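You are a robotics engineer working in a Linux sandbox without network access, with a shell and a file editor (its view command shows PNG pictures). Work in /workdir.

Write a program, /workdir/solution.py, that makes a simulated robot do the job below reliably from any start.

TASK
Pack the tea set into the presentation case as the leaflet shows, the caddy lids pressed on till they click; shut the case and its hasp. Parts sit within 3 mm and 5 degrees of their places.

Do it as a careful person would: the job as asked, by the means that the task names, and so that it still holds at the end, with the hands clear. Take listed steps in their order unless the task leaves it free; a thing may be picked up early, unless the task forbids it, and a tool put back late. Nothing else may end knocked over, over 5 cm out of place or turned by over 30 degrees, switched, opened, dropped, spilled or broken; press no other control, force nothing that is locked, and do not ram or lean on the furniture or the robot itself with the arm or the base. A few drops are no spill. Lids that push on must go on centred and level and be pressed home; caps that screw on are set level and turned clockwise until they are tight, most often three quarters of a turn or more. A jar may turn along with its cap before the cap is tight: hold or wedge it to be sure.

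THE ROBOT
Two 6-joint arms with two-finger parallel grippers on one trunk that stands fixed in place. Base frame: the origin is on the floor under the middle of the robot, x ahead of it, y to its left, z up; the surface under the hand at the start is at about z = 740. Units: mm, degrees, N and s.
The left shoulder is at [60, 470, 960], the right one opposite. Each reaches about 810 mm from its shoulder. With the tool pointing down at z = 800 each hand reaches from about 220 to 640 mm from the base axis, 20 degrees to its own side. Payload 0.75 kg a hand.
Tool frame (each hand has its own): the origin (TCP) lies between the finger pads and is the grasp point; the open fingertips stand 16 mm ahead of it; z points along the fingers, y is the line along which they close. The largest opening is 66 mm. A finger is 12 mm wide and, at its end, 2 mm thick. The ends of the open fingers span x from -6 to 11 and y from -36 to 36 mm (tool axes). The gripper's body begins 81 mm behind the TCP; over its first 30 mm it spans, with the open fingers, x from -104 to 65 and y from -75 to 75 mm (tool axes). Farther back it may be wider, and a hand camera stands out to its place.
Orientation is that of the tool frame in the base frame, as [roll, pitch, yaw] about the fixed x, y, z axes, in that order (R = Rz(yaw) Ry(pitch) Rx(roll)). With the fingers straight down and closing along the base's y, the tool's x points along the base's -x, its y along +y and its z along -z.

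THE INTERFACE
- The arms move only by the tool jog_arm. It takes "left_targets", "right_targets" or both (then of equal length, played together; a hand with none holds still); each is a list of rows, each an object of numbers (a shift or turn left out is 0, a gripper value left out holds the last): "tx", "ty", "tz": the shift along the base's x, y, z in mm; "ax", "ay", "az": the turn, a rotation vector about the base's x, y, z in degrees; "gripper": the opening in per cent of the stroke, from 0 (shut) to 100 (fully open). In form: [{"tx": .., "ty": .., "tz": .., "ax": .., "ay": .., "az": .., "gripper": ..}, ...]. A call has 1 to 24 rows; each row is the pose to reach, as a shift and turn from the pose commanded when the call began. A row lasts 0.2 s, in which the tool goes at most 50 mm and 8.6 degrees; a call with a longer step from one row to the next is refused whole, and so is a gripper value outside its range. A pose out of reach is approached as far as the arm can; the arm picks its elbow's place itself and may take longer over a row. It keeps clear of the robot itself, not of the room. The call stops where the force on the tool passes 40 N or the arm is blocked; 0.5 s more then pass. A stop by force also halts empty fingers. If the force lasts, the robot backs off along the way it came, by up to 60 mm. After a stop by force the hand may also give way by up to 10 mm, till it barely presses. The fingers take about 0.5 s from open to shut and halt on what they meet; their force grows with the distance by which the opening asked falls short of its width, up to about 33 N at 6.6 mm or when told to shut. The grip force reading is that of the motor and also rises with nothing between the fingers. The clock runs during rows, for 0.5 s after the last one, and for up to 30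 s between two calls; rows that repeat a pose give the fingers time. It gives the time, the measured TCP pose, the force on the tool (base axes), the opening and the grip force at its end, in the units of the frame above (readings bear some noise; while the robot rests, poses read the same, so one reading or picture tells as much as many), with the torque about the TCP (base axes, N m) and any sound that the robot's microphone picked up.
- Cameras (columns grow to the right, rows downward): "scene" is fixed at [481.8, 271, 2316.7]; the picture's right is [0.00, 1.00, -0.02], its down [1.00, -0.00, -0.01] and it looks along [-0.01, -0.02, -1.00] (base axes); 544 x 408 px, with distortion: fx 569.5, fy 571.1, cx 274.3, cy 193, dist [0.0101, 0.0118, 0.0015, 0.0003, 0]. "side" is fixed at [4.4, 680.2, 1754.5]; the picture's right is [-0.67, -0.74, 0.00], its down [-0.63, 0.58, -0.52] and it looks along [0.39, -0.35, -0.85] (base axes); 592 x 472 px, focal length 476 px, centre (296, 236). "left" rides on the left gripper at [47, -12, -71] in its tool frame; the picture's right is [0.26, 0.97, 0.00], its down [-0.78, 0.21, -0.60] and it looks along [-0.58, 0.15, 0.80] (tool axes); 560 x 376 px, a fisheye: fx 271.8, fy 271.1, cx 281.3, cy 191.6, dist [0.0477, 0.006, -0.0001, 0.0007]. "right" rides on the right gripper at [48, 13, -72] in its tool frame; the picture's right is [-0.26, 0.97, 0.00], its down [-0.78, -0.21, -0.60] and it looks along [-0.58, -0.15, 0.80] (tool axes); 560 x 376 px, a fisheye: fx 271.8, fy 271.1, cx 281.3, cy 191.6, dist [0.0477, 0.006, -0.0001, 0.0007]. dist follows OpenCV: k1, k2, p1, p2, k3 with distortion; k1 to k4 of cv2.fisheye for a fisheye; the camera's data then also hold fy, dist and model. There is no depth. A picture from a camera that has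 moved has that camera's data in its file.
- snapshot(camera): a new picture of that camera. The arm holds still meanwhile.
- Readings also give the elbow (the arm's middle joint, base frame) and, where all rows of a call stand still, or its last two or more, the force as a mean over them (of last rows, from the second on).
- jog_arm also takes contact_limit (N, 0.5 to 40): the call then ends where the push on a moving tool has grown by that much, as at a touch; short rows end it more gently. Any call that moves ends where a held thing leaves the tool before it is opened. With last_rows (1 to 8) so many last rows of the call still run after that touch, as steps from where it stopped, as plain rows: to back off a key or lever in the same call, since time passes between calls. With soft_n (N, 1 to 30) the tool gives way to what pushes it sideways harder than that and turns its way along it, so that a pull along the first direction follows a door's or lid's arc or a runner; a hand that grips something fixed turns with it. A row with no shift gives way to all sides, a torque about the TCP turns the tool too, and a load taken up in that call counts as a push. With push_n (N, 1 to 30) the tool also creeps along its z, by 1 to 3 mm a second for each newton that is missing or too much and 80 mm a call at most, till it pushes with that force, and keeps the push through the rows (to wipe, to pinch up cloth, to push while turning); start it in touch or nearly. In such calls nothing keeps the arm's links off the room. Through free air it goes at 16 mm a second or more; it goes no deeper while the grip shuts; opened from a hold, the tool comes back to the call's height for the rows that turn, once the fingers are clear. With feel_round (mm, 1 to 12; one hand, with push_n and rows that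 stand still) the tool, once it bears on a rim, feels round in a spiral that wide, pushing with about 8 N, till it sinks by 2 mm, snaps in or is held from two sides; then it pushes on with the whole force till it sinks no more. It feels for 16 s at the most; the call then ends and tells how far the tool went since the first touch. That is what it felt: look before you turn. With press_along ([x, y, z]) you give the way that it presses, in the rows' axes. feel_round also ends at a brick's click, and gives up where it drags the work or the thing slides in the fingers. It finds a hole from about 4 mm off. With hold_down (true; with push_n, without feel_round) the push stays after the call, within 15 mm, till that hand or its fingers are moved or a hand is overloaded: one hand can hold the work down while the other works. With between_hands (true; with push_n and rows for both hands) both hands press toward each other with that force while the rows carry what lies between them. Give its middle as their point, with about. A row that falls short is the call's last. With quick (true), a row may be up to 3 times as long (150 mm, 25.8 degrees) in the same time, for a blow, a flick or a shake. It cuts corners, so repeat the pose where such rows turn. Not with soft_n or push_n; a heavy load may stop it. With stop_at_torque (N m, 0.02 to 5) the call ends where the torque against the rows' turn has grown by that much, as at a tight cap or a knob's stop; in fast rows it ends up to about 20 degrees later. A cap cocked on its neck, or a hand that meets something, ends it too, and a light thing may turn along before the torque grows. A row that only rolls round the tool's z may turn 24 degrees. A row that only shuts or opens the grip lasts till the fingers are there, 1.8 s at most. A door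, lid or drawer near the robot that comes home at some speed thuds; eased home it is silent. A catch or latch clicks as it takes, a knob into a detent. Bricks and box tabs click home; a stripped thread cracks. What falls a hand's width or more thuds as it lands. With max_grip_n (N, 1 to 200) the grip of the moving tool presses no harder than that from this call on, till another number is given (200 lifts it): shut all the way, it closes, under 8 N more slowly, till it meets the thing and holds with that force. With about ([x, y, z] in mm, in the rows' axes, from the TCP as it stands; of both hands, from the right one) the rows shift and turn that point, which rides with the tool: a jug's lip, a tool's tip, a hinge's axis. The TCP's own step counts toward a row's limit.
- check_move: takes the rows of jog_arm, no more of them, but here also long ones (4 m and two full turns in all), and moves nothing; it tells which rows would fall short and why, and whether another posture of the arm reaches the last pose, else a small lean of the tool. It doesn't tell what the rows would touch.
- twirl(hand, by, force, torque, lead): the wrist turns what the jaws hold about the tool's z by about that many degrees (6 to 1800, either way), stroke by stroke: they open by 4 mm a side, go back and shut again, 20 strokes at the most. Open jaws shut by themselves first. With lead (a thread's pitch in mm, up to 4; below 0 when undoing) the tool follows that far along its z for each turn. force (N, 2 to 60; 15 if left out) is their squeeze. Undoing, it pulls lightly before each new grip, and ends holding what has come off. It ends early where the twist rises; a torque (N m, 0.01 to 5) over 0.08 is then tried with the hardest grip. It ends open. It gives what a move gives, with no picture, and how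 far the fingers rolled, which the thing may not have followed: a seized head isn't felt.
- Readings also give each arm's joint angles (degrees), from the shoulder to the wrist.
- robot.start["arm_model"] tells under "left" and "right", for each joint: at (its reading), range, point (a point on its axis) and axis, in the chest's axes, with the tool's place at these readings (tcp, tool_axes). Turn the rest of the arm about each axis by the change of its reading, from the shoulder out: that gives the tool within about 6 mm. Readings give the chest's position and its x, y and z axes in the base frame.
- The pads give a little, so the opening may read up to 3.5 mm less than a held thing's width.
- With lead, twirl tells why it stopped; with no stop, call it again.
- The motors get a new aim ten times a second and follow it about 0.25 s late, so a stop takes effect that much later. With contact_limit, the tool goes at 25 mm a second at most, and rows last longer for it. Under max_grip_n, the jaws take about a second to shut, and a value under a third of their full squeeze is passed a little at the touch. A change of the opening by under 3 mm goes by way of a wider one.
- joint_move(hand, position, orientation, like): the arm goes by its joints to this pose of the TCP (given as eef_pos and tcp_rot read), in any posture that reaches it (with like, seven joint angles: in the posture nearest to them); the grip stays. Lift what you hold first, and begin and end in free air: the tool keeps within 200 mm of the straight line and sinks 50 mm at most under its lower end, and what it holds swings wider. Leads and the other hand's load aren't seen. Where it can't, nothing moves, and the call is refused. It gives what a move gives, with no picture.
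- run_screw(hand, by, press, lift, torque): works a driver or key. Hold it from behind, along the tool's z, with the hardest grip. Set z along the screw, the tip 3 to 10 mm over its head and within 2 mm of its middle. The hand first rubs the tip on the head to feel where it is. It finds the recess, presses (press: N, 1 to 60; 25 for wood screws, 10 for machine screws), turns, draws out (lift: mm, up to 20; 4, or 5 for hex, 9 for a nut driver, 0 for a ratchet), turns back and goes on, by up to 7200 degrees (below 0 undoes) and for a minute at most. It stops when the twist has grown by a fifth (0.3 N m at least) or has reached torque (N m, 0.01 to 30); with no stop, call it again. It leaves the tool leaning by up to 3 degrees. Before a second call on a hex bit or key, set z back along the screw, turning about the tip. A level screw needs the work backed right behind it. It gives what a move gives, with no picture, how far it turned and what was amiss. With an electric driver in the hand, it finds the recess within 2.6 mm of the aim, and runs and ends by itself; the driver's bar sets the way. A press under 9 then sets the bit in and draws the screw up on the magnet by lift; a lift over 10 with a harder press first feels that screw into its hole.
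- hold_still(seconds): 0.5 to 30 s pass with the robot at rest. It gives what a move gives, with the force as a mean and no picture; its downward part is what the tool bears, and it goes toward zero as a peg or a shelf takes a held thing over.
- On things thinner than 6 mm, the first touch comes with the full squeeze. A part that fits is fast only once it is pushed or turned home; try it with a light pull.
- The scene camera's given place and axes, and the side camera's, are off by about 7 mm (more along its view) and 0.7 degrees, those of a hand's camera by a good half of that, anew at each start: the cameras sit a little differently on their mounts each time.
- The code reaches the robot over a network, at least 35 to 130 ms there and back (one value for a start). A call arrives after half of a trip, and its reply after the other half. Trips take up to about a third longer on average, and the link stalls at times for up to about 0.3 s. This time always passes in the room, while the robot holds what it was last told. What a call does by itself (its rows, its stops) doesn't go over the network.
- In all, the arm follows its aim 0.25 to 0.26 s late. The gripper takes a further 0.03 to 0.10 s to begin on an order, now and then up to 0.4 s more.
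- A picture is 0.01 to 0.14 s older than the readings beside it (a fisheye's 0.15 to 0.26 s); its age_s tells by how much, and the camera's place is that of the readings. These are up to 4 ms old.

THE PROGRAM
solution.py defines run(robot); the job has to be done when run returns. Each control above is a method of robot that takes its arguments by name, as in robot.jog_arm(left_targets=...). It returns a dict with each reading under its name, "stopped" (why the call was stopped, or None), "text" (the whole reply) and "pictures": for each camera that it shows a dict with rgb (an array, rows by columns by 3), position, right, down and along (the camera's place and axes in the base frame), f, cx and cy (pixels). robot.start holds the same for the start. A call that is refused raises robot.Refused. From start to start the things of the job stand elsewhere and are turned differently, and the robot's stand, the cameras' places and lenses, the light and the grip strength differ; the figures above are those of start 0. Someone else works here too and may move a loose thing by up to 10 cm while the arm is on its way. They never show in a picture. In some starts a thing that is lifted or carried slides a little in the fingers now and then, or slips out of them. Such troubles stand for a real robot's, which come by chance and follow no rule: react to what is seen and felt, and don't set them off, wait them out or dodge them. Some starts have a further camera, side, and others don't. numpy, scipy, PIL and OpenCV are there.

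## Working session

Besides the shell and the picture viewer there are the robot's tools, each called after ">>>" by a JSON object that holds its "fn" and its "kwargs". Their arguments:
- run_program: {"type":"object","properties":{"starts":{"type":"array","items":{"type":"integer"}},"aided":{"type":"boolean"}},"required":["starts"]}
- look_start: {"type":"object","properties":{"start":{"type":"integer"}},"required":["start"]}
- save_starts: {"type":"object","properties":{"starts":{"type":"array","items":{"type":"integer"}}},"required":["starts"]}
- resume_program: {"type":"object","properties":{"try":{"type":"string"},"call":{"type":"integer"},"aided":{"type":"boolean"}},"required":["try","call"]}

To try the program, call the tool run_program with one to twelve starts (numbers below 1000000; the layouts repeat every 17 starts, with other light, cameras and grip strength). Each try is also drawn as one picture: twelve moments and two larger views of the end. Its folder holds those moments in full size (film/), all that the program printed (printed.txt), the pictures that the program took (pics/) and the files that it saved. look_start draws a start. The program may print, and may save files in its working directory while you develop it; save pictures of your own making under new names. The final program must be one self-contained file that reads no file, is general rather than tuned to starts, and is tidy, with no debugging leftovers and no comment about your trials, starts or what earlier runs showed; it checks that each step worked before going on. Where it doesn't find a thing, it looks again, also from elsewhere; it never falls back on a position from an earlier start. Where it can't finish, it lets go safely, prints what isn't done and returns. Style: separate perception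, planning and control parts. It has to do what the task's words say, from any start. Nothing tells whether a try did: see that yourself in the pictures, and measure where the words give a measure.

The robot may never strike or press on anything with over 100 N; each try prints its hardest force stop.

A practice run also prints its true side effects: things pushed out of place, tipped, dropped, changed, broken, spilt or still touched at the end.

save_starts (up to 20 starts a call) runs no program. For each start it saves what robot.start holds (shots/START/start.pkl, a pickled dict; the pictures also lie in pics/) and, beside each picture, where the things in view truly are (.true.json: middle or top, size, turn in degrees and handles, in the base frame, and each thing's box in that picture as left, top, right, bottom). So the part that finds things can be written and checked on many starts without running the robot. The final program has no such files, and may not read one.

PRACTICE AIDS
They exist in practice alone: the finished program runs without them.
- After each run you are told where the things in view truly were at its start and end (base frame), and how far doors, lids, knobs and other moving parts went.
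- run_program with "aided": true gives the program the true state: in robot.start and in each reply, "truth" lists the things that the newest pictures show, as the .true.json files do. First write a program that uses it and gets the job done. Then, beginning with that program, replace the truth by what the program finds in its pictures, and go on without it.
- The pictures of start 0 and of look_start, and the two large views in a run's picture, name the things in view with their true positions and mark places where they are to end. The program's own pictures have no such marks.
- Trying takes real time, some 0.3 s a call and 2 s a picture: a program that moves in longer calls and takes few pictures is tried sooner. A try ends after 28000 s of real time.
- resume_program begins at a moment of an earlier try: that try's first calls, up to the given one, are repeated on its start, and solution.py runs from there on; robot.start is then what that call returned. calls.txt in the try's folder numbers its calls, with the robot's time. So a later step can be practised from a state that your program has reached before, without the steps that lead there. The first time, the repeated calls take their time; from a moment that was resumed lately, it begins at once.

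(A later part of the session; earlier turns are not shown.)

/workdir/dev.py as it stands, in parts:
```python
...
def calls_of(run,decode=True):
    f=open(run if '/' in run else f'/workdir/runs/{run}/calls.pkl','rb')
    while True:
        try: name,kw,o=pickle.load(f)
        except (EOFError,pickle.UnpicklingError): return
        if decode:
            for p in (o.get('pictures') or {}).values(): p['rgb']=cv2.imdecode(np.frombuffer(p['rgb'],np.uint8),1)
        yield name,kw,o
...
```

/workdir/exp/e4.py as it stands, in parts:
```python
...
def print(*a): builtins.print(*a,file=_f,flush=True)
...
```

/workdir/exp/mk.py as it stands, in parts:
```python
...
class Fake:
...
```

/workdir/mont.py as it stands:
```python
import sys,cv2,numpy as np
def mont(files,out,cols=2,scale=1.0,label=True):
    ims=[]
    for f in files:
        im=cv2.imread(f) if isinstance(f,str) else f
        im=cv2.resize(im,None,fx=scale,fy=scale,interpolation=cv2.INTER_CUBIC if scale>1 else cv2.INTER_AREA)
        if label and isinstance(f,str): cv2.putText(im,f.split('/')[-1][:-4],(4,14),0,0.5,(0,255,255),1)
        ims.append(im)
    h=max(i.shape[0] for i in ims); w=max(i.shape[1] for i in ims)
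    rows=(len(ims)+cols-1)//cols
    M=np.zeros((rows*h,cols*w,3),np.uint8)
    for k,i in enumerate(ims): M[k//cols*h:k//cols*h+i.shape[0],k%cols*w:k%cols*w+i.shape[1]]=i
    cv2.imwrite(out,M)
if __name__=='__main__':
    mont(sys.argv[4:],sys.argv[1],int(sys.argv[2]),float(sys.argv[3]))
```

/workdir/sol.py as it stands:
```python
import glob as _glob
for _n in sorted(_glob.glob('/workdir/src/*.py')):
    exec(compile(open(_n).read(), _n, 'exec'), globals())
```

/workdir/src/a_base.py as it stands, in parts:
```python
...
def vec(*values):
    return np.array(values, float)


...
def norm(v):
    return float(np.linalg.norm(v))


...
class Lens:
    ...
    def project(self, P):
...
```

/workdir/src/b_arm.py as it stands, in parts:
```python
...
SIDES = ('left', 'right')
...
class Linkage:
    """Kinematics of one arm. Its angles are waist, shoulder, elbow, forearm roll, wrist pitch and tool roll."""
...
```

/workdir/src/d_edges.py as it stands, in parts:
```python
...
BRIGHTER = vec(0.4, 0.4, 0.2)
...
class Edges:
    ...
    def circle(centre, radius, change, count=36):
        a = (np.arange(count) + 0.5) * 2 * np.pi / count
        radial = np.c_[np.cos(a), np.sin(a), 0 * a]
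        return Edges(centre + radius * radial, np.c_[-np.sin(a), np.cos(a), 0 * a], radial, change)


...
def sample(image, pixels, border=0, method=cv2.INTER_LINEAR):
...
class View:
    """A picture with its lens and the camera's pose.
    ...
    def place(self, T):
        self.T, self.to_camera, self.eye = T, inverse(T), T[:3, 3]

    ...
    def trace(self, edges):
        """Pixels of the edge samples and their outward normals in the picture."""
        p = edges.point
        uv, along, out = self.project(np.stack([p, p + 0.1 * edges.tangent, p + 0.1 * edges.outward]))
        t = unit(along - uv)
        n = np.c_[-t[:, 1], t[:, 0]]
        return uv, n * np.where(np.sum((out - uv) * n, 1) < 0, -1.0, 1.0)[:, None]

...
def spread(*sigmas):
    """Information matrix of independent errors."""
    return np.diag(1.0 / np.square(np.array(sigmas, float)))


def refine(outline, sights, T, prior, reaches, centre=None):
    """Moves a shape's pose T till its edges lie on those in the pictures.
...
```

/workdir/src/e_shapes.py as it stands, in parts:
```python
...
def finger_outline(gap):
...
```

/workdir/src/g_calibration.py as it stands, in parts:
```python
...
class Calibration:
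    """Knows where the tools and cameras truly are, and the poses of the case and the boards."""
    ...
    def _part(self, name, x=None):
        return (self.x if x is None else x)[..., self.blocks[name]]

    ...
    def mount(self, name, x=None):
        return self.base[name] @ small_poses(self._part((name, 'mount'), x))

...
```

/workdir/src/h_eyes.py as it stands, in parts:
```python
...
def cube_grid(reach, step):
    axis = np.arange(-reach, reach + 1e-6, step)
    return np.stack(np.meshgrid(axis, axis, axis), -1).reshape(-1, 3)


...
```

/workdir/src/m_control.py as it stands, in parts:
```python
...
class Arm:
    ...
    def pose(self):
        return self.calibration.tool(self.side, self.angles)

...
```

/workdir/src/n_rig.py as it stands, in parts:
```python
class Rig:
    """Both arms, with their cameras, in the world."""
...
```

View /workdir/v/a.png

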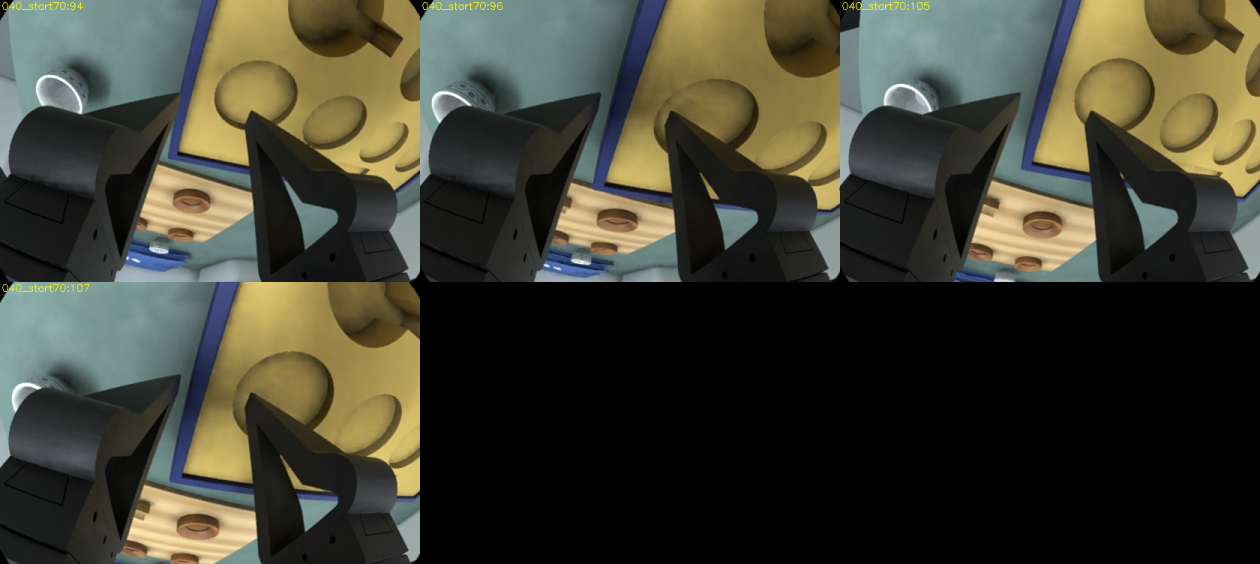

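```bash
cd /workdir; cat src/h_eyes.py; sed -n 110,160p src/g_calibration.py; cat > exp/cs.py <<'E'
"camera seats of all runs"
from mk import *
from mont import mont
np.set_printoptions(precision=1,suppress=True,linewidth=200)
seen=set(); ims=[]
for f in sorted(glob.glob('/workdir/runs/*/calls.pkl')):
    run=f.split('/')[-2]; s=run.split('start')[1]
    if s in seen: continue
    try: st=next(calls_of(run))[2]
    except Exception: continue
    if st['time_s']>0: continue
    seen.add(s); rig=Rig(Fake(st)); c=rig.calibration
    row=[c._part((side,'mount'))[:3] for side in SIDES]
    print(s,*row,end=' | ')
    for side in SIDES:
        if s in sys.argv[1:]:
            v=rig.eyes.blank[side]; im=np.ascontiguousarray(v.raw[...,::-1]); v.place(c.mount(side))
            for p in v.project(finger_outline(st[side+'_finger_gap']).point): cv2.circle(im,(int(p[0]),int(p[1])),1,(0,255,0),-1)
            ims.append(im)
if ims: mont(ims,'v/a.png',2,1.0)
E
./py exp/cs.py 70
```

```text
# ======================================================================
# Perception: taking pictures, and keeping the calibration up to date with each
# ======================================================================

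def cube_grid(reach, step):
    axis = np.arange(-reach, reach + 1e-6, step)
    return np.stack(np.meshgrid(axis, axis, axis), -1).reshape(-1, 3)


def paint(mask, view, polygon, steps=6):
    corners = np.concatenate([np.linspace(a, b, steps, endpoint=False)
                              for a, b in zip(polygon, np.roll(polygon, -1, 0))])
    cv2.fillPoly(mask, [np.round(np.clip(view.project(corners), -2000, 2000)).astype(np.int32)], 1)


def paint_hull(mask, view, points):
    pixels = view.project(points[apply(view.to_camera, points)[:, 2] > 5.0])
    if len(pixels) > 2:
        cv2.fillConvexPoly(mask, cv2.convexHull(np.round(np.clip(pixels, -2000, 2000)).astype(np.int32)), 1)


def grown(mask, pixels):
    return cv2.dilate(mask, np.ones((2 * pixels + 1,) * 2, np.uint8))


def finger_mask(view, tool, gap):
    mask = np.zeros_like(view.hidden)
    for sign in (1, -1):
        paint(mask, view, apply(tool, on_finger(FINGER_SILHOUETTE, sign, gap)))
    return grown(mask, 3)


def camera_seat(view, gap):
    """Where a hand's camera sits in the tool's frame, from a view of the fingers that is placed in that frame."""
    shifts = cube_grid(15.0, 1.5)
    edges = finger_outline(gap)[::2]
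    brightness = view.image @ np.float32(BRIGHTER)
    pixels, normals = view.project(edges.point + shifts[:, None]), view.trace(edges)[1]
    outer, inner = sample(brightness, pixels + 4 * normals), sample(brightness, pixels - 4 * normals)
    merit = np.mean(np.clip(np.log((outer + 10) / (inner + 10)), -0.5, 0.7) - np.clip(inner - 60, 0, 40) / 60, 1)
    fits = []
    for _ in range(4):
        shift = shifts[merit.argmax()]
        merit[np.linalg.norm(shifts - shift, axis=1) < 4] = -np.inf
        fits.append(refine(lambda eye: finger_outline(gap), [(view, view.hidden)], pose(shift),
                           spread(4, 4, 4, 0.05, 0.05, 0.05), (6, 4, 3, 2), pose()))
    return view.eye - max(fits, key=lambda fit: fit.agreeing).T[:3, 3]


def rough_turns(view, world):
    """The turns of the camera, about its own axes, that best lay the landmarks on their materials."""
    probes = []
    for name, T in world.landmarks().items():
        edges = world.landmark_outline(name, apply(inverse(T), view.eye))
        sides = [(-10.0, BOARD, True), (10.0, TABLE, True)]
        if name == 'case':
            edges, sides = edges[edges.change[:, 2] > 0.5], [(-8.0, LINING, True), (14.0, LINING, False)]
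        probes += [(p, label, there) for offset, label, there in sides
                   for p in apply(T, edges.point + offset * edges.outward)]
    points, labels, there = map(np.array, zip(*probes))
    turns = cube_grid(10.0, 2.0)
    pixels = view.lens.project(apply(view.to_camera, points) @ Rotation.from_rotvec(turns, degrees=True).as_matrix())
    seen = sample(np.where(view.hidden > 0, DARK, view.labels).astype(np.uint8), pixels, DARK, cv2.INTER_NEAREST)
    votes = np.sum(np.where((seen == labels) == there, 1.0, -1.0) * among(seen, (TABLE, BOARD, LINING, NAVY)), 1)
    for _ in range(4):
        best = turns[votes.argmax()]
        votes[np.linalg.norm(turns - best, axis=1) < 3.0] = -np.inf
        yield best
        self.linkages[side].errors = self.joint_errors(side, angles)

    def _twists(self, place):
        """How a pose, given as a function of the state, shifts at the origin and turns with each state entry."""
        step = 1e-3
        T = place(np.vstack([self.x, self.x + step * np.eye(len(self.x))]))
        D = (T[1:] - T[0]) @ inverse(T[0]) / step
        return np.c_[D[:, :3, 3], D[:, 2, 1], D[:, 0, 2], D[:, 1, 0]].T

    def doubt(self, view, camera, place, points):
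        """The largest standard deviation, in pixels, of where the points show."""
        twists = self._twists(place) - self._twists(camera)
        shifts = twists[:3].T[:, None] + np.cross(twists[3:].T[:, None], points)
        J = (view.project(points + 1e-3 * shifts) - view.project(points)) / 1e-3
        return math.sqrt(np.einsum('ipc,ij,jpc->p', J, self.P, J, optimize=True).max())

    def explain_turn(self, camera, rotvec):
        """The likeliest state in which the camera is turned by so much."""
        J = self._twists(camera)[3:]
        return self.x + self.P @ J.T @ np.linalg.solve(J @ self.P @ J.T, np.radians(rotvec))

    def observe(self, view, camera, shapes, reaches, guess=None):
        """Updates the state from the edges in a view; gives how many of each shape's edges agree, and show.

        camera and each shape's place are functions of the state; shapes are (outline, place, hidden pixels).
        """
        prior, precision = self.x.copy(), np.linalg.inv(self.P)
        if guess is not None:
            self.x = guess
        camera_twists = self._twists(camera)
        twists = [self._twists(place) - camera_twists for _, place, _ in shapes]
        view.place(camera(self.x))
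        for reach in reaches:
            width = max(0.45, 0.22 * reach)
            found = []
            for outline, place, hidden in shapes:
                T = place(self.x)
                edges = outline(apply(inverse(T), view.eye))
                found.append((edges.point, view.match(edges.placed(T), reach, hidden)))
            for _ in range(3):
                information, pull, counts = precision.copy(), precision @ (prior - self.x), []
                for (_, place, _), (points, matches), twist in zip(shapes, found, twists):
                    A, b, agreeing = matches.normal_equations(view, apply(place(self.x), points), np.zeros(3), width)
                    information += twist.T @ A @ twist
                    pull += twist.T @ b
                    counts.append((agreeing, matches.visible.sum()))
                self.x = self.x + np.linalg.solve(information, pull)
                view.place(camera(self.x))
        self.P = np.linalg.inv(information)
        self.P = (self.P + self.P.T) / 2
        return counts
14 [-0.1 -3.5 -2.2] [-3.2  2.8 -4.2] | 3 [ 1.3  2.7 -1.3] [-0.8 -2.6 -1.2] | 10 [0.7 3.  1.3] [-6.5 -4.5 -0.7] | 0 [ -5.6  -1.8 -13.3] [-1.9  1.  -7.1] | 16 [ 1.4  0.9 -2. ] [-0.2  7.1 -1.1] | 1 [ 1.2 -0.8  2.4] [-2.4 -3.  -1.3] | 2 [-0.9  0.3 -0.3] [ 1.   1.1 -3.6] | 4 [-1.2  1.7  4.5] [-2.7  0.8 -3.7] | 5 [-2.1 -0.4  6.6] [ 1.1 -2.3 -2.4] | 6 [ 3.6  4.2 -0.1] [-4.9  1.8 -7.7] | 7 [-4.4 -0.2 -2.5] [ 1.2  0.  -4.2] | 8 [3.  1.  1.3] [ 0.4  0.3 -0.1] | 11 [  2.8   3.7 -10.4] [-3.6  0.7  0.9] | 12 [ -0.7   0.5 -10.9] [-0.7 -2.8 -3.9] | 13 [-2.4  1.4  4.9] [-2.9 -2.7  7.4] | 15 [-0.1 -0.6  0.6] [-0.  -0.8  1.1] | 9 [ 4.2  1.1 -1.7] [-0.1  2.5  2.3] | 20 [-5.1  2.8 -0.2] [ 2.1  1.  -8.3] | 31 [-1.6 -1.7 -0.4] [-0.9  0.2  7.9] | 41 [  1.5   0.  -12.9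] [0.9 5.8 0.5] | 47 [-0.4  1.8 -2. ] [ 4.1 -5.5 -2.4] | 49 [ 2.1 -0.7 -2.3] [-2.9 -1.6 -4.7] | 52 [ 2.5  1.5 -5.9] [-4.9 -1.  -2. ] | 53 [ 5.4 -4.5  1. ] [ 2.7  2.4 -3.9] | 55 [-0.1 -0.6  1.6] [1.1 0.7 5.7] | 57 [-2.3  1.2 -6.1] [ 0.7 -3.2 -4.6] | 58 [  3.8   4.9 -12.5] [1.8 3.5 0.5] | 66 [-1.4 -3.1  5.7] [ 1.7 -1.   2.2] | 70 [-2.7 -4.4 13.5] [ 3.  -0.6  1.9] | 71 [ 1.7 -4.2  7.7] [4.3 0.8 4.1] | 72 [-2.9 -0.4 -3.6] [-5.5  1.1 -4. ] | 75 [ 3.2  1.8 -5.2] [ 3.3 -1.3 -1.6] | 77 [-2.2  2.  -2.5] [-0.1  2.3 -1.3] | 84 [ -0.5  -1.3 -10.4] [  0.8  -0.  -11.1] | 
```

View /workdir/v/a.png

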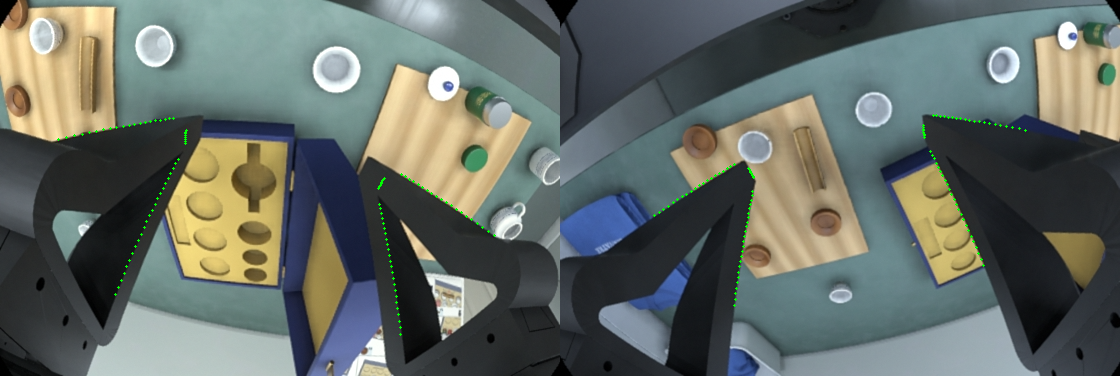

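```bash
cd /workdir; cat > /tmp/a.py <<'E'
import sys; sys.path.insert(0,'/workdir/exp')
from mk import *
np.set_printoptions(precision=1,suppress=True,linewidth=200)
st=next(calls_of('040_start70'))[2]; side='left'; gap=st[side+'_finger_gap']
c=Calibration(st,{s:Linkage(st,s) for s in SIDES}); view=View(st['pictures'][side],c.mount(side)); print('base',view.eye)
shifts = cube_grid(30.0, 1.5)
edges = finger_outline(gap)[::2]
brightness = view.image @ np.float32(BRIGHTER)
pixels, normals = view.project(edges.point + shifts[:, None]), view.trace(edges)[1]
outer, inner = sample(brightness, pixels + 4 * normals), sample(brightness, pixels - 4 * normals)
merit = np.mean(np.clip(np.log((outer + 10) / (inner + 10)), -0.5, 0.7) - np.clip(inner - 60, 0, 40) / 60, 1)
for _ in range(8):
    shift = shifts[merit.argmax()]; m=merit.max()
    merit[np.linalg.norm(shifts - shift, axis=1) < 4] = -np.inf
    f=refine(lambda eye: finger_outline(gap), [(view, view.hidden)], pose(shift), spread(4, 4, 4, 0.05, 0.05, 0.05), (6, 4, 3, 2), pose())
    print(shift,'%.2f'%m,f.T[:3,3],'%.0f/%d'%(f.agreeing,f.visible),'seat',view.eye-f.T[:3,3])
seen=set(); out=[]
for f in sorted(glob.glob('/workdir/runs/*/calls.pkl')):
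    run=f.split('/')[-2]; s=run.split('start')[1]
    if s in seen: continue
    try: st=next(calls_of(run))[2]
    except Exception: continue
    if st['time_s']>0: continue
    seen.add(s); rig=Rig(Fake(st)); c=rig.calibration
    for side in SIDES:
        v=rig.eyes.blank[side]; v.place(c.mount(side)); f=refine(lambda eye: finger_outline(st[side+'_finger_gap']), [(v, v.hidden)], pose(), spread(.1,.1,.1, 0.05, 0.05, 0.05), (2,))
        out.append((s,side[0],round(f.agreeing),int(f.visible),v.eye*vec(1,1 if side=='right' else -1,1),c.base[side][:3,3]*vec(1,1 if side=='right' else -1,1)))
print(sorted([(o[2],o[0]+o[1]) for o in out])[:12]); print('true seat',np.mean([o[4] for o in out],0),np.std([o[4] for o in out],0),'given',np.mean([o[5] for o in out],0),np.std([o[5] for o in out],0))
E
./py /tmp/a.py
```

```text
base [ 48.1 -12.4 -71.4]
[ 3.   3.  -7.5] 0.54 [ 3.2  3.5 -5.4] 67/104 seat [ 45.  -15.8 -66. ]
[  4.5   0.  -15. ] 0.49 [  4.9   0.9 -12.8] 76/104 seat [ 43.2 -13.3 -58.6]
[ 1.5  3.  -3. ] 0.44 [-1.8  1.6  6.3] 74/104 seat [ 49.9 -13.9 -77.7]
[0.  1.5 3. ] 0.44 [-1.8  1.6  6.3] 74/104 seat [ 49.9 -13.9 -77.7]
[  3.   3. -12.] 0.44 [ 2.5  3.3 -9.1] 67/104 seat [ 45.6 -15.7 -62.3]
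[-4.5  0.  12. ] 0.41 [-1.8  1.6  6.3] 74/104 seat [ 49.9 -13.9 -77.7]
[-3.  0.  6.] 0.38 [-1.8  1.5  6.3] 74/104 seat [ 49.9 -13.9 -77.7]
[-4.5  1.5 16.5] 0.38 [-1.8  1.6  6.3] 74/104 seat [ 49.9 -13.9 -77.7]
[(82, '16r'), (83, '57r'), (84, '72l'), (86, '70l'), (88, '52l'), (88, '57l'), (88, '58r'), (88, '84r'), (89, '71l'), (90, '72r'), (91, '2r'), (91, '53r')]
true seat [ 49.1  12.8 -72.7] [3.2 2.4 4.6] given [ 48.2  12.8 -71.4] [0.7 0.8 0.5]
```

```bash
cd /workdir; ls; wc -l src/*.py; cat src/h_eyes.py
```

```text
__pycache__
build
dev.py
ed.py
exp
final
fpall
lg
mont.py
pics
py
resume.txt
runs
shots
sol.py
solution.py
src
start0
v
   168 src/a_base.py
    99 src/b_arm.py
    65 src/c_colour.py
   209 src/d_edges.py
   164 src/e_shapes.py
   218 src/e_turned.py
   115 src/f_layout.py
   160 src/g_calibration.py
    69 src/h_eyes.py
   234 src/i_world.py
   133 src/j_eyes.py
   254 src/j_find.py
   123 src/j_track.py
   151 src/k_plan.py
   304 src/l_grasp.py
   122 src/l_haul.py
    41 src/l_places.py
    61 src/l_shut.py
   178 src/m_control.py
   186 src/n_rig.py
   274 src/o_handle.py
    81 src/o_shut.py
   147 src/p_job.py
  3556 total

# ======================================================================
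# Perception: taking pictures, and keeping the calibration up to date with each
# ======================================================================

def cube_grid(reach, step):
    axis = np.arange(-reach, reach + 1e-6, step)
    return np.stack(np.meshgrid(axis, axis, axis), -1).reshape(-1, 3)


def paint(mask, view, polygon, steps=6):
    corners = np.concatenate([np.linspace(a, b, steps, endpoint=False)
                              for a, b in zip(polygon, np.roll(polygon, -1, 0))])
    cv2.fillPoly(mask, [np.round(np.clip(view.project(corners), -2000, 2000)).astype(np.int32)], 1)


def paint_hull(mask, view, points):
    pixels = view.project(points[apply(view.to_camera, points)[:, 2] > 5.0])
    if len(pixels) > 2:
        cv2.fillConvexPoly(mask, cv2.convexHull(np.round(np.clip(pixels, -2000, 2000)).astype(np.int32)), 1)


def grown(mask, pixels):
    return cv2.dilate(mask, np.ones((2 * pixels + 1,) * 2, np.uint8))


def finger_mask(view, tool, gap):
    mask = np.zeros_like(view.hidden)
    for sign in (1, -1):
        paint(mask, view, apply(tool, on_finger(FINGER_SILHOUETTE, sign, gap)))
    return grown(mask, 3)


def camera_seat(view, gap):
    """Where a hand's camera sits in the tool's frame, from a view of the fingers that is placed in that frame."""
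    shifts = cube_grid(15.0, 1.5)
    edges = finger_outline(gap)[::2]
    brightness = view.image @ np.float32(BRIGHTER)
    pixels, normals = view.project(edges.point + shifts[:, None]), view.trace(edges)[1]
    outer, inner = sample(brightness, pixels + 4 * normals), sample(brightness, pixels - 4 * normals)
    merit = np.mean(np.clip(np.log((outer + 10) / (inner + 10)), -0.5, 0.7) - np.clip(inner - 60, 0, 40) / 60, 1)
    fits = []
    for _ in range(4):
        shift = shifts[merit.argmax()]
        merit[np.linalg.norm(shifts - shift, axis=1) < 4] = -np.inf
        fits.append(refine(lambda eye: finger_outline(gap), [(view, view.hidden)], pose(shift),
                           spread(4, 4, 4, 0.05, 0.05, 0.05), (6, 4, 3, 2), pose()))
    return view.eye - max(fits, key=lambda fit: fit.agreeing).T[:3, 3]


def rough_turns(view, world):
    """The turns of the camera, about its own axes, that best lay the landmarks on their materials."""
    probes = []
    for name, T in world.landmarks().items():
        edges = world.landmark_outline(name, apply(inverse(T), view.eye))
        sides = [(-10.0, BOARD, True), (10.0, TABLE, True)]
        if name == 'case':
            edges, sides = edges[edges.change[:, 2] > 0.5], [(-8.0, LINING, True), (14.0, LINING, False)]
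        probes += [(p, label, there) for offset, label, there in sides
                   for p in apply(T, edges.point + offset * edges.outward)]
    points, labels, there = map(np.array, zip(*probes))
    turns = cube_grid(10.0, 2.0)
    pixels = view.lens.project(apply(view.to_camera, points) @ Rotation.from_rotvec(turns, degrees=True).as_matrix())
    seen = sample(np.where(view.hidden > 0, DARK, view.labels).astype(np.uint8), pixels, DARK, cv2.INTER_NEAREST)
    votes = np.sum(np.where((seen == labels) == there, 1.0, -1.0) * among(seen, (TABLE, BOARD, LINING, NAVY)), 1)
    for _ in range(4):
        best = turns[votes.argmax()]
        votes[np.linalg.norm(turns - best, axis=1) < 3.0] = -np.inf
        yield best
```

```bash
cd /workdir; cat exp/cs.py; cat build final; ls runs | tail -20; df -h . | tail -1
```

```text
"camera seats of all runs"
from mk import *
from mont import mont
np.set_printoptions(precision=1,suppress=True,linewidth=200)
seen=set(); ims=[]
for f in sorted(glob.glob('/workdir/runs/*/calls.pkl')):
    run=f.split('/')[-2]; s=run.split('start')[1]
    if s in seen: continue
    try: st=next(calls_of(run))[2]
    except Exception: continue
    if st['time_s']>0: continue
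    seen.add(s); rig=Rig(Fake(st)); c=rig.calibration
    row=[c._part((side,'mount'))[:3] for side in SIDES]
    print(s,*row,end=' | ')
    for side in SIDES:
        if s in sys.argv[1:]:
            v=rig.eyes.blank[side]; im=np.ascontiguousarray(v.raw[...,::-1]); v.place(c.mount(side))
            for p in v.project(finger_outline(st[side+'_finger_gap']).point): cv2.circle(im,(int(p[0]),int(p[1])),1,(0,255,0),-1)
            ims.append(im)
if ims: mont(ims,'v/a.png',2,1.0)
#!/bin/bash
cd /workdir; cat src/*.py "$@" > solution.py; python3 -m py_compile solution.py && wc -l solution.py
#!/bin/bash
cd /workdir; cat src/*.py | grep -v '#DEV$' > solution.py; python3 -m py_compile solution.py && wc -l solution.py && python3 exp/lint.py
036_start8
037_start8
038_start0
038_start4
038_start41
038_start47
038_start49
038_start6
039_start52
039_start53
039_start55
039_start57
039_start58
039_start66
040_start70
040_start71
040_start72
040_start75
040_start77
040_start84
/dev/vda        252G  7.9G   74G  10% /
```

```bash
cd /workdir; cat src/a_base.py src/d_edges.py
```

```text
import math
import time  #DEV

import cv2
import numpy as np
from scipy.optimize import linear_sum_assignment
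from scipy.spatial.transform import Rotation

cv2.setNumThreads(1)

# ======================================================================
# Geometry: poses are 4x4 matrices in mm; angles are degrees
# ======================================================================

UP = np.array([0.0, 0.0, 1.0])


def vec(*values):
    return np.array(values, float)


def unit(v):
    return v / (np.linalg.norm(v, axis=-1, keepdims=True) + 1e-12)


def norm(v):
    return float(np.linalg.norm(v))


def wrap(angle):
    return (angle + 180.0) % 360.0 - 180.0


def heading(v):
    return math.degrees(math.atan2(v[1], v[0]))


def bearing(angle):
    return vec(math.cos(math.radians(angle)), math.sin(math.radians(angle)), 0.0)


def angle_between(a, b):
    return math.degrees(math.atan2(norm(np.cross(a, b)), float(np.dot(a, b))))


def turn(rotvec):
    """Rotation matrix of a rotation vector in degrees."""
    return cv2.Rodrigues(np.radians(np.asarray(rotvec, float)))[0]


def turn_of(R):
    return Rotation.from_matrix(R).as_rotvec(degrees=True)


def turn_z(angle):
    return turn([0.0, 0.0, angle])


def turn_onto(a, b):
    """The least rotation that takes direction a to direction b."""
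    axis = np.cross(a, b)
    if norm(axis) < 1e-9:
        return np.eye(3) if np.dot(a, b) > 0 else turn(180 * unit(np.cross(a, a[[1, 2, 0]] + [0.1, 0, 0])))
    return turn(unit(axis) * angle_between(a, b))


def pose(p=(0.0, 0.0, 0.0), R=None):
    T = np.eye(4)
    T[:3, 3] = p
    if R is not None:
        T[:3, :3] = R
    return T


def inverse(T):
    return pose(-T[:3, :3].T @ T[:3, 3], T[:3, :3].T)


def apply(T, points):
    return np.asarray(points, float) @ T[:3, :3].T + T[:3, 3]


def shifted(T, shift):
    return pose(T[:3, 3] + shift, T[:3, :3])


def turned_about(T, point, R):
    return pose(point + R @ (T[:3, 3] - point), R @ T[:3, :3])


def difference(goal, T):
    """Shift and rotation vector, in the base's axes, that take T to goal."""
    return np.r_[goal[:3, 3] - T[:3, 3], turn_of(goal[:3, :3] @ T[:3, :3].T)]


def moved(T, step):
    return pose(T[:3, 3] + step[:3], turn(step[3:]) @ T[:3, :3])


def tool_axes(azimuth, lean=0.0, roll=0.0):
    """Tool pointing down, its fingers leaning toward the azimuth, then rolled about its own z."""
    return turn_z(azimuth) @ turn([0.0, -lean, 0.0]) @ np.diag([-1.0, 1.0, -1.0]) @ turn_z(roll)


# ======================================================================
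# Cameras
# ======================================================================

class Lens:
    """Maps between pixels and directions in a camera's own axes."""

    def __init__(self, picture):
        self.f = vec(picture['f'], picture.get('fy', picture['f']))
        self.c = vec(picture['cx'], picture['cy']) - 0.5
        self.fisheye = picture.get('model') == 'fisheye'
        self.k = np.r_[picture.get('dist', np.zeros(5)), np.zeros(5)][:5]
        self.height, self.width = picture['rgb'].shape[:2]

    def _bend(self, theta):
        t = theta * theta
        k = self.k
        return 1 + t * (k[0] + t * (k[1] + t * (k[2] + t * k[3])))

    def _distort(self, x, y):
        k1, k2, p1, p2, k3 = self.k
        r = np.minimum(x * x + y * y, 4.0)
        g = 1 + r * (k1 + r * (k2 + r * k3))
        return (x * g + 2 * p1 * x * y + p2 * (r + 2 * x * x),
                y * g + p1 * (r + 2 * y * y) + 2 * p2 * x * y)

    def project(self, P):
        x, y, z = P[..., 0], P[..., 1], P[..., 2]
        if self.fisheye:
            r = np.hypot(x, y) + 1e-9
            theta = np.arctan2(r, z)
            s = theta * self._bend(theta) / r
            u, v = x * s, y * s
        else:
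            z = np.maximum(z, 1.0)
            u, v = self._distort(x / z, y / z)
        return np.stack([u, v], -1) * self.f + self.c

    def rays(self, pixels):
        q = (np.asarray(pixels, float) - self.c) / self.f
        u, v = q[..., 0], q[..., 1]
        if self.fisheye:
            r = np.hypot(u, v) + 1e-9
            theta = r
            for _ in range(12):
                theta = r / self._bend(theta)
            s = np.sin(theta) / r
            return np.stack([u * s, v * s, np.cos(theta)], -1)
        x, y = u, v
        for _ in range(8):
            a, b = self._distort(x, y)
            x, y = x + u - a, y + v - b
        return unit(np.stack([x, y, np.ones_like(x)], -1))


def camera_pose(picture):
    axes = np.array([picture['right'], picture['down'], picture['along']], float).T
    return pose(picture['position'], Rotation.from_matrix(axes).as_matrix())


def read_pose(reading, side):
    R = Rotation.from_euler('xyz', reading[side + '_tcp_rot'], degrees=True).as_matrix()
    return pose(reading[side + '_eef_pos'], R)

# ======================================================================
# Perception: fitting the edges of a known shape to a picture
# ======================================================================

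BRIGHTER = vec(0.4, 0.4, 0.2)
YELLOWER = vec(0.5, 0.5, -1.0)
BLUER = vec(-0.3, -0.7, 1.0)
REDDER = vec(1.0, -0.6, -0.4)
ANY_CHANGE = vec(0.0, 0.0, 0.0)
MIRROR = 1 << 15
CLOSE = 1.5  # pixels per millimetre


class Edges:
    """Samples on a shape's edges: place, direction, outward side and how the colour changes outward.

    Where inside is not 0, its bits name the materials that have to end at the edge; a MIRROR may show any colour.
    """

    def __init__(self, point, tangent, outward, change, inside=0):
        self.point = np.atleast_2d(point)
        self.tangent, self.outward, self.change = (
            np.broadcast_to(a, self.point.shape) for a in (tangent, outward, change))
        self.inside = np.broadcast_to(inside, len(self.point))

    def __len__(self):
        return len(self.point)

    def fields(self):
        return self.point, self.tangent, self.outward, self.change, self.inside

    def __getitem__(self, keep):
        return Edges(*(field[keep] for field in self.fields()))

    def placed(self, T):
        R = T[:3, :3].T
        return Edges(apply(T, self.point), self.tangent @ R, self.outward @ R, self.change, self.inside)

    @staticmethod
    def join(pieces):
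        return Edges(*map(np.concatenate, zip(*(piece.fields() for piece in pieces))))

    @staticmethod
    def line(a, b, outward, change, count, inside=0):
        a, b = np.asarray(a, float), np.asarray(b, float)
        t = (np.arange(count)[:, None] + 0.5) / count
        return Edges(a + t * (b - a), unit(b - a), np.asarray(outward, float), change, inside)

    @staticmethod
    def circle(centre, radius, change, count=36):
        a = (np.arange(count) + 0.5) * 2 * np.pi / count
        radial = np.c_[np.cos(a), np.sin(a), 0 * a]
        return Edges(centre + radius * radial, np.c_[-np.sin(a), np.cos(a), 0 * a], radial, change)


def bits(*kinds):
    return sum(1 << kind for kind in kinds)


def strength(step, change):
    """How much of the expected change a step in colour has; where any change will do, tint counts most."""
    unsigned = np.sqrt(np.maximum(3.0 * np.sum(step ** 2, -1) - 8.0 * step.mean(-1) ** 2, 0.0))
    return np.where(change.any(-1), np.sum(step * change, -1), unsigned)


def sample(image, pixels, border=0, method=cv2.INTER_LINEAR):
    shape = pixels.shape[:-1]
    flat = np.ascontiguousarray(pixels, np.float32).reshape(-1, 2)
    rows = -(-len(flat) // 1024) or 1
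    padded = np.zeros((rows * 1024, 2), np.float32)
    padded[:len(flat)] = flat
    out = cv2.remap(image, padded.reshape(rows, 1024, 2), None, method, borderValue=(border,) * 4)
    return out.reshape((rows * 1024,) + image.shape[2:])[:len(flat)].reshape(shape + image.shape[2:])


class View:
    """A picture with its lens and the camera's pose.

    It marks the pixels that the robot's own fingers hide, and those that have the room's clutter behind them.
    """

    def __init__(self, picture, T=None, gains=(1.0, 1.0, 1.0)):
        self.lens = Lens(picture)
        self.raw = np.asarray(picture['rgb'])[..., :3]
        self.hidden, self.cluttered = np.zeros((2,) + self.raw.shape[:2], np.uint8)
        if self.lens.fisheye:
            black = (cv2.blur(self.raw.max(2), (3, 3)) < 4).astype(np.uint8)
            rows, columns = np.indices(black.shape)
            black[np.hypot(columns - self.lens.c[0], rows - self.lens.c[1]) < 0.5 * self.lens.width] = 0
            self.hidden = cv2.dilate(black, np.ones((13, 13), np.uint8))
        self.place(camera_pose(picture) if T is None else T)
        self.image = cv2.GaussianBlur(self.raw.astype(np.float32), (0, 0), 0.6) * np.float32(gains)
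        self.labels = materials(self.image)

    def place(self, T):
        self.T, self.to_camera, self.eye = T, inverse(T), T[:3, 3]

    def project(self, points):
        return self.lens.project(apply(self.to_camera, points))

    def rays(self, pixels):
        return self.lens.rays(pixels) @ self.T[:3, :3].T

    def on_level(self, pixels, height):
        d = self.rays(pixels)
        return self.eye + d * ((height - self.eye[2]) / np.minimum(d[..., 2], -1e-3))[..., None]

    def shows(self, points):
        return sample(self.hidden, self.project(points), 1, cv2.INTER_NEAREST) == 0

    def scale_at(self, point):
        """Pixels per millimetre."""
        return self.lens.f[0] / max(norm(point - self.eye), 1.0)

    def trace(self, edges):
        """Pixels of the edge samples and their outward normals in the picture."""
        p = edges.point
        uv, along, out = self.project(np.stack([p, p + 0.1 * edges.tangent, p + 0.1 * edges.outward]))
        t = unit(along - uv)
        n = np.c_[-t[:, 1], t[:, 0]]
        return uv, n * np.where(np.sum((out - uv) * n, 1) < 0, -1.0, 1.0)[:, None]

    def holds(self, pixels, inside):
        """Whether the pixels show one of the materials whose bits are set."""
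        return (inside >> sample(self.labels, pixels, DARK, cv2.INTER_NEAREST)) & 1

    def lenient(self, edges, pixels):
        """Whether an edge counts at the pixels without its materials: in close views, and against clutter."""
        return (self.scale_at(edges.point.mean(0)) > CLOSE) | (sample(self.cluttered, pixels, 0, cv2.INTER_NEAREST) > 0)

    def match(self, edges, reach, hidden):
        """Finds the best step in colour within reach (pixels) of each sample, across the edge."""
        uv, n = self.trace(edges)
        visible = sample(hidden, uv, 1, cv2.INTER_NEAREST) == 0
        edges, uv, n = edges[visible], uv[visible], n[visible]
        t = np.c_[n[:, 1], -n[:, 0]]
        step = 0.5 if reach < 4 else 1.0
        s = np.arange(-math.ceil(reach / step) - 2, math.ceil(reach / step) + 3) * step
        line = uv[:, None] + n[:, None] * s[:, None]
        profile = sample(self.image, line + t[:, None] * vec(-0.8, 0.8)[:, None, None, None]).mean(0)
        slope = (profile[:, 2:] - profile[:, :-2]) / (2 * step)
        d = strength(slope, edges.change[:, None])
        line, s, middle = line[:, 2:-2], s[2:-2], d[:, 1:-1]
        peak = (middle >= d[:, 2:]) & (middle > d[:, :-2]) & (middle > 2.0)
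        peak &= sample(hidden, line, 1, cv2.INTER_NEAREST) == 0
        merit = peak * np.sqrt(np.abs(middle)) * np.exp(-0.7 * (s / reach) ** 2)
        if edges.inside.any():
            within, beyond = self.holds(line + n[:, None] * vec(-2.2, 2.6)[:, None, None, None], edges.inside[:, None])
            bounds = ((within | (edges.inside >= MIRROR)[:, None]) > beyond) | (edges.inside == 0)[:, None]
            merit *= np.where(bounds, 1.0, 0.5 * self.lenient(edges, uv)[:, None])
        i, k = np.arange(len(uv)), merit.argmax(1)
        bend = np.minimum(d[i, k] - 2 * d[i, k + 1] + d[i, k + 2], -1e-6)
        offset = s[k] + step * np.clip(0.5 * (d[i, k] - d[i, k + 2]) / bend, -0.5, 0.5)
        return Matches(visible, uv + n * offset[:, None], n, merit[i, k] > 0)


class Matches:
    """Which samples of some edges are visible, and for these, where the picture has its edge."""

    def __init__(self, visible, pixel, normal, found):
        self.visible, self.pixel, self.normal, self.found = visible, pixel, normal, found

    def misses(self, view, points):
        return np.sum((view.project(points) - self.pixel) * self.normal, -1)

    def normal_equations(self, view, points, pivot, width):
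        """Robust least squares for a shift and a turn (radians) about the pivot; also how many samples agree."""
        points = points[self.visible]
        miss = self.misses(view, points + np.vstack([np.zeros(3), 0.05 * np.eye(3)])[:, None])
        slide = (miss[1:] - miss[0]).T / 0.05
        J = np.c_[slide, np.cross(points - pivot, slide)]
        weight = self.found / (1 + (miss[0] / (1.5 * width)) ** 2) ** 2 / (2.0 * width) ** 2
        leeway = np.maximum(0.9, 0.5 * view.lens.f[0] / np.linalg.norm(points - view.eye, axis=1))
        agreeing = np.sum(self.found * np.exp(-0.5 * (miss[0] / leeway) ** 2))
        return J.T @ (J * weight[:, None]), -J.T @ (weight * miss[0]), agreeing


class Fit:
    """A shape's pose, and how many of its visible edge samples agree with it."""

    def __init__(self, T, agreeing, visible):
        self.T, self.agreeing, self.visible = T, agreeing, visible
        self.support = agreeing / (visible + 6.0)


def spread(*sigmas):
    """Information matrix of independent errors."""
    return np.diag(1.0 / np.square(np.array(sigmas, float)))


def refine(outline, sights, T, prior, reaches, centre=None):
    """Moves a shape's pose T till its edges lie on those in the pictures.

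    sights are (view, hidden pixels); outline(eye) gives the edges that show from the eye, in the shape's frame.
    prior is the information on the pose's shift and turn (base axes) from centre, which is T if left out.
    """
    centre = T if centre is None else centre
    units = np.r_[np.ones(3), np.radians(np.ones(3))]
    for reach in reaches:
        width = max(0.45, 0.22 * reach)
        shapes = [outline(apply(inverse(T), view.eye)) for view, _ in sights]
        found = [view.match(edges.placed(T), reach, hidden) for (view, hidden), edges in zip(sights, shapes)]
        for _ in range(2):
            sums = [matches.normal_equations(view, apply(T, edges.point), T[:3, 3], width)
                    for (view, _), edges, matches in zip(sights, shapes, found)]
            information, pull, agreeing = (sum(terms) for terms in zip(*sums))
            information, pull = information * np.outer(units, units), pull * units
            T = moved(T, np.linalg.solve(information + prior, pull + prior @ difference(centre, T)))
    return Fit(T, agreeing, sum(matches.visible.sum() for matches in found))
```

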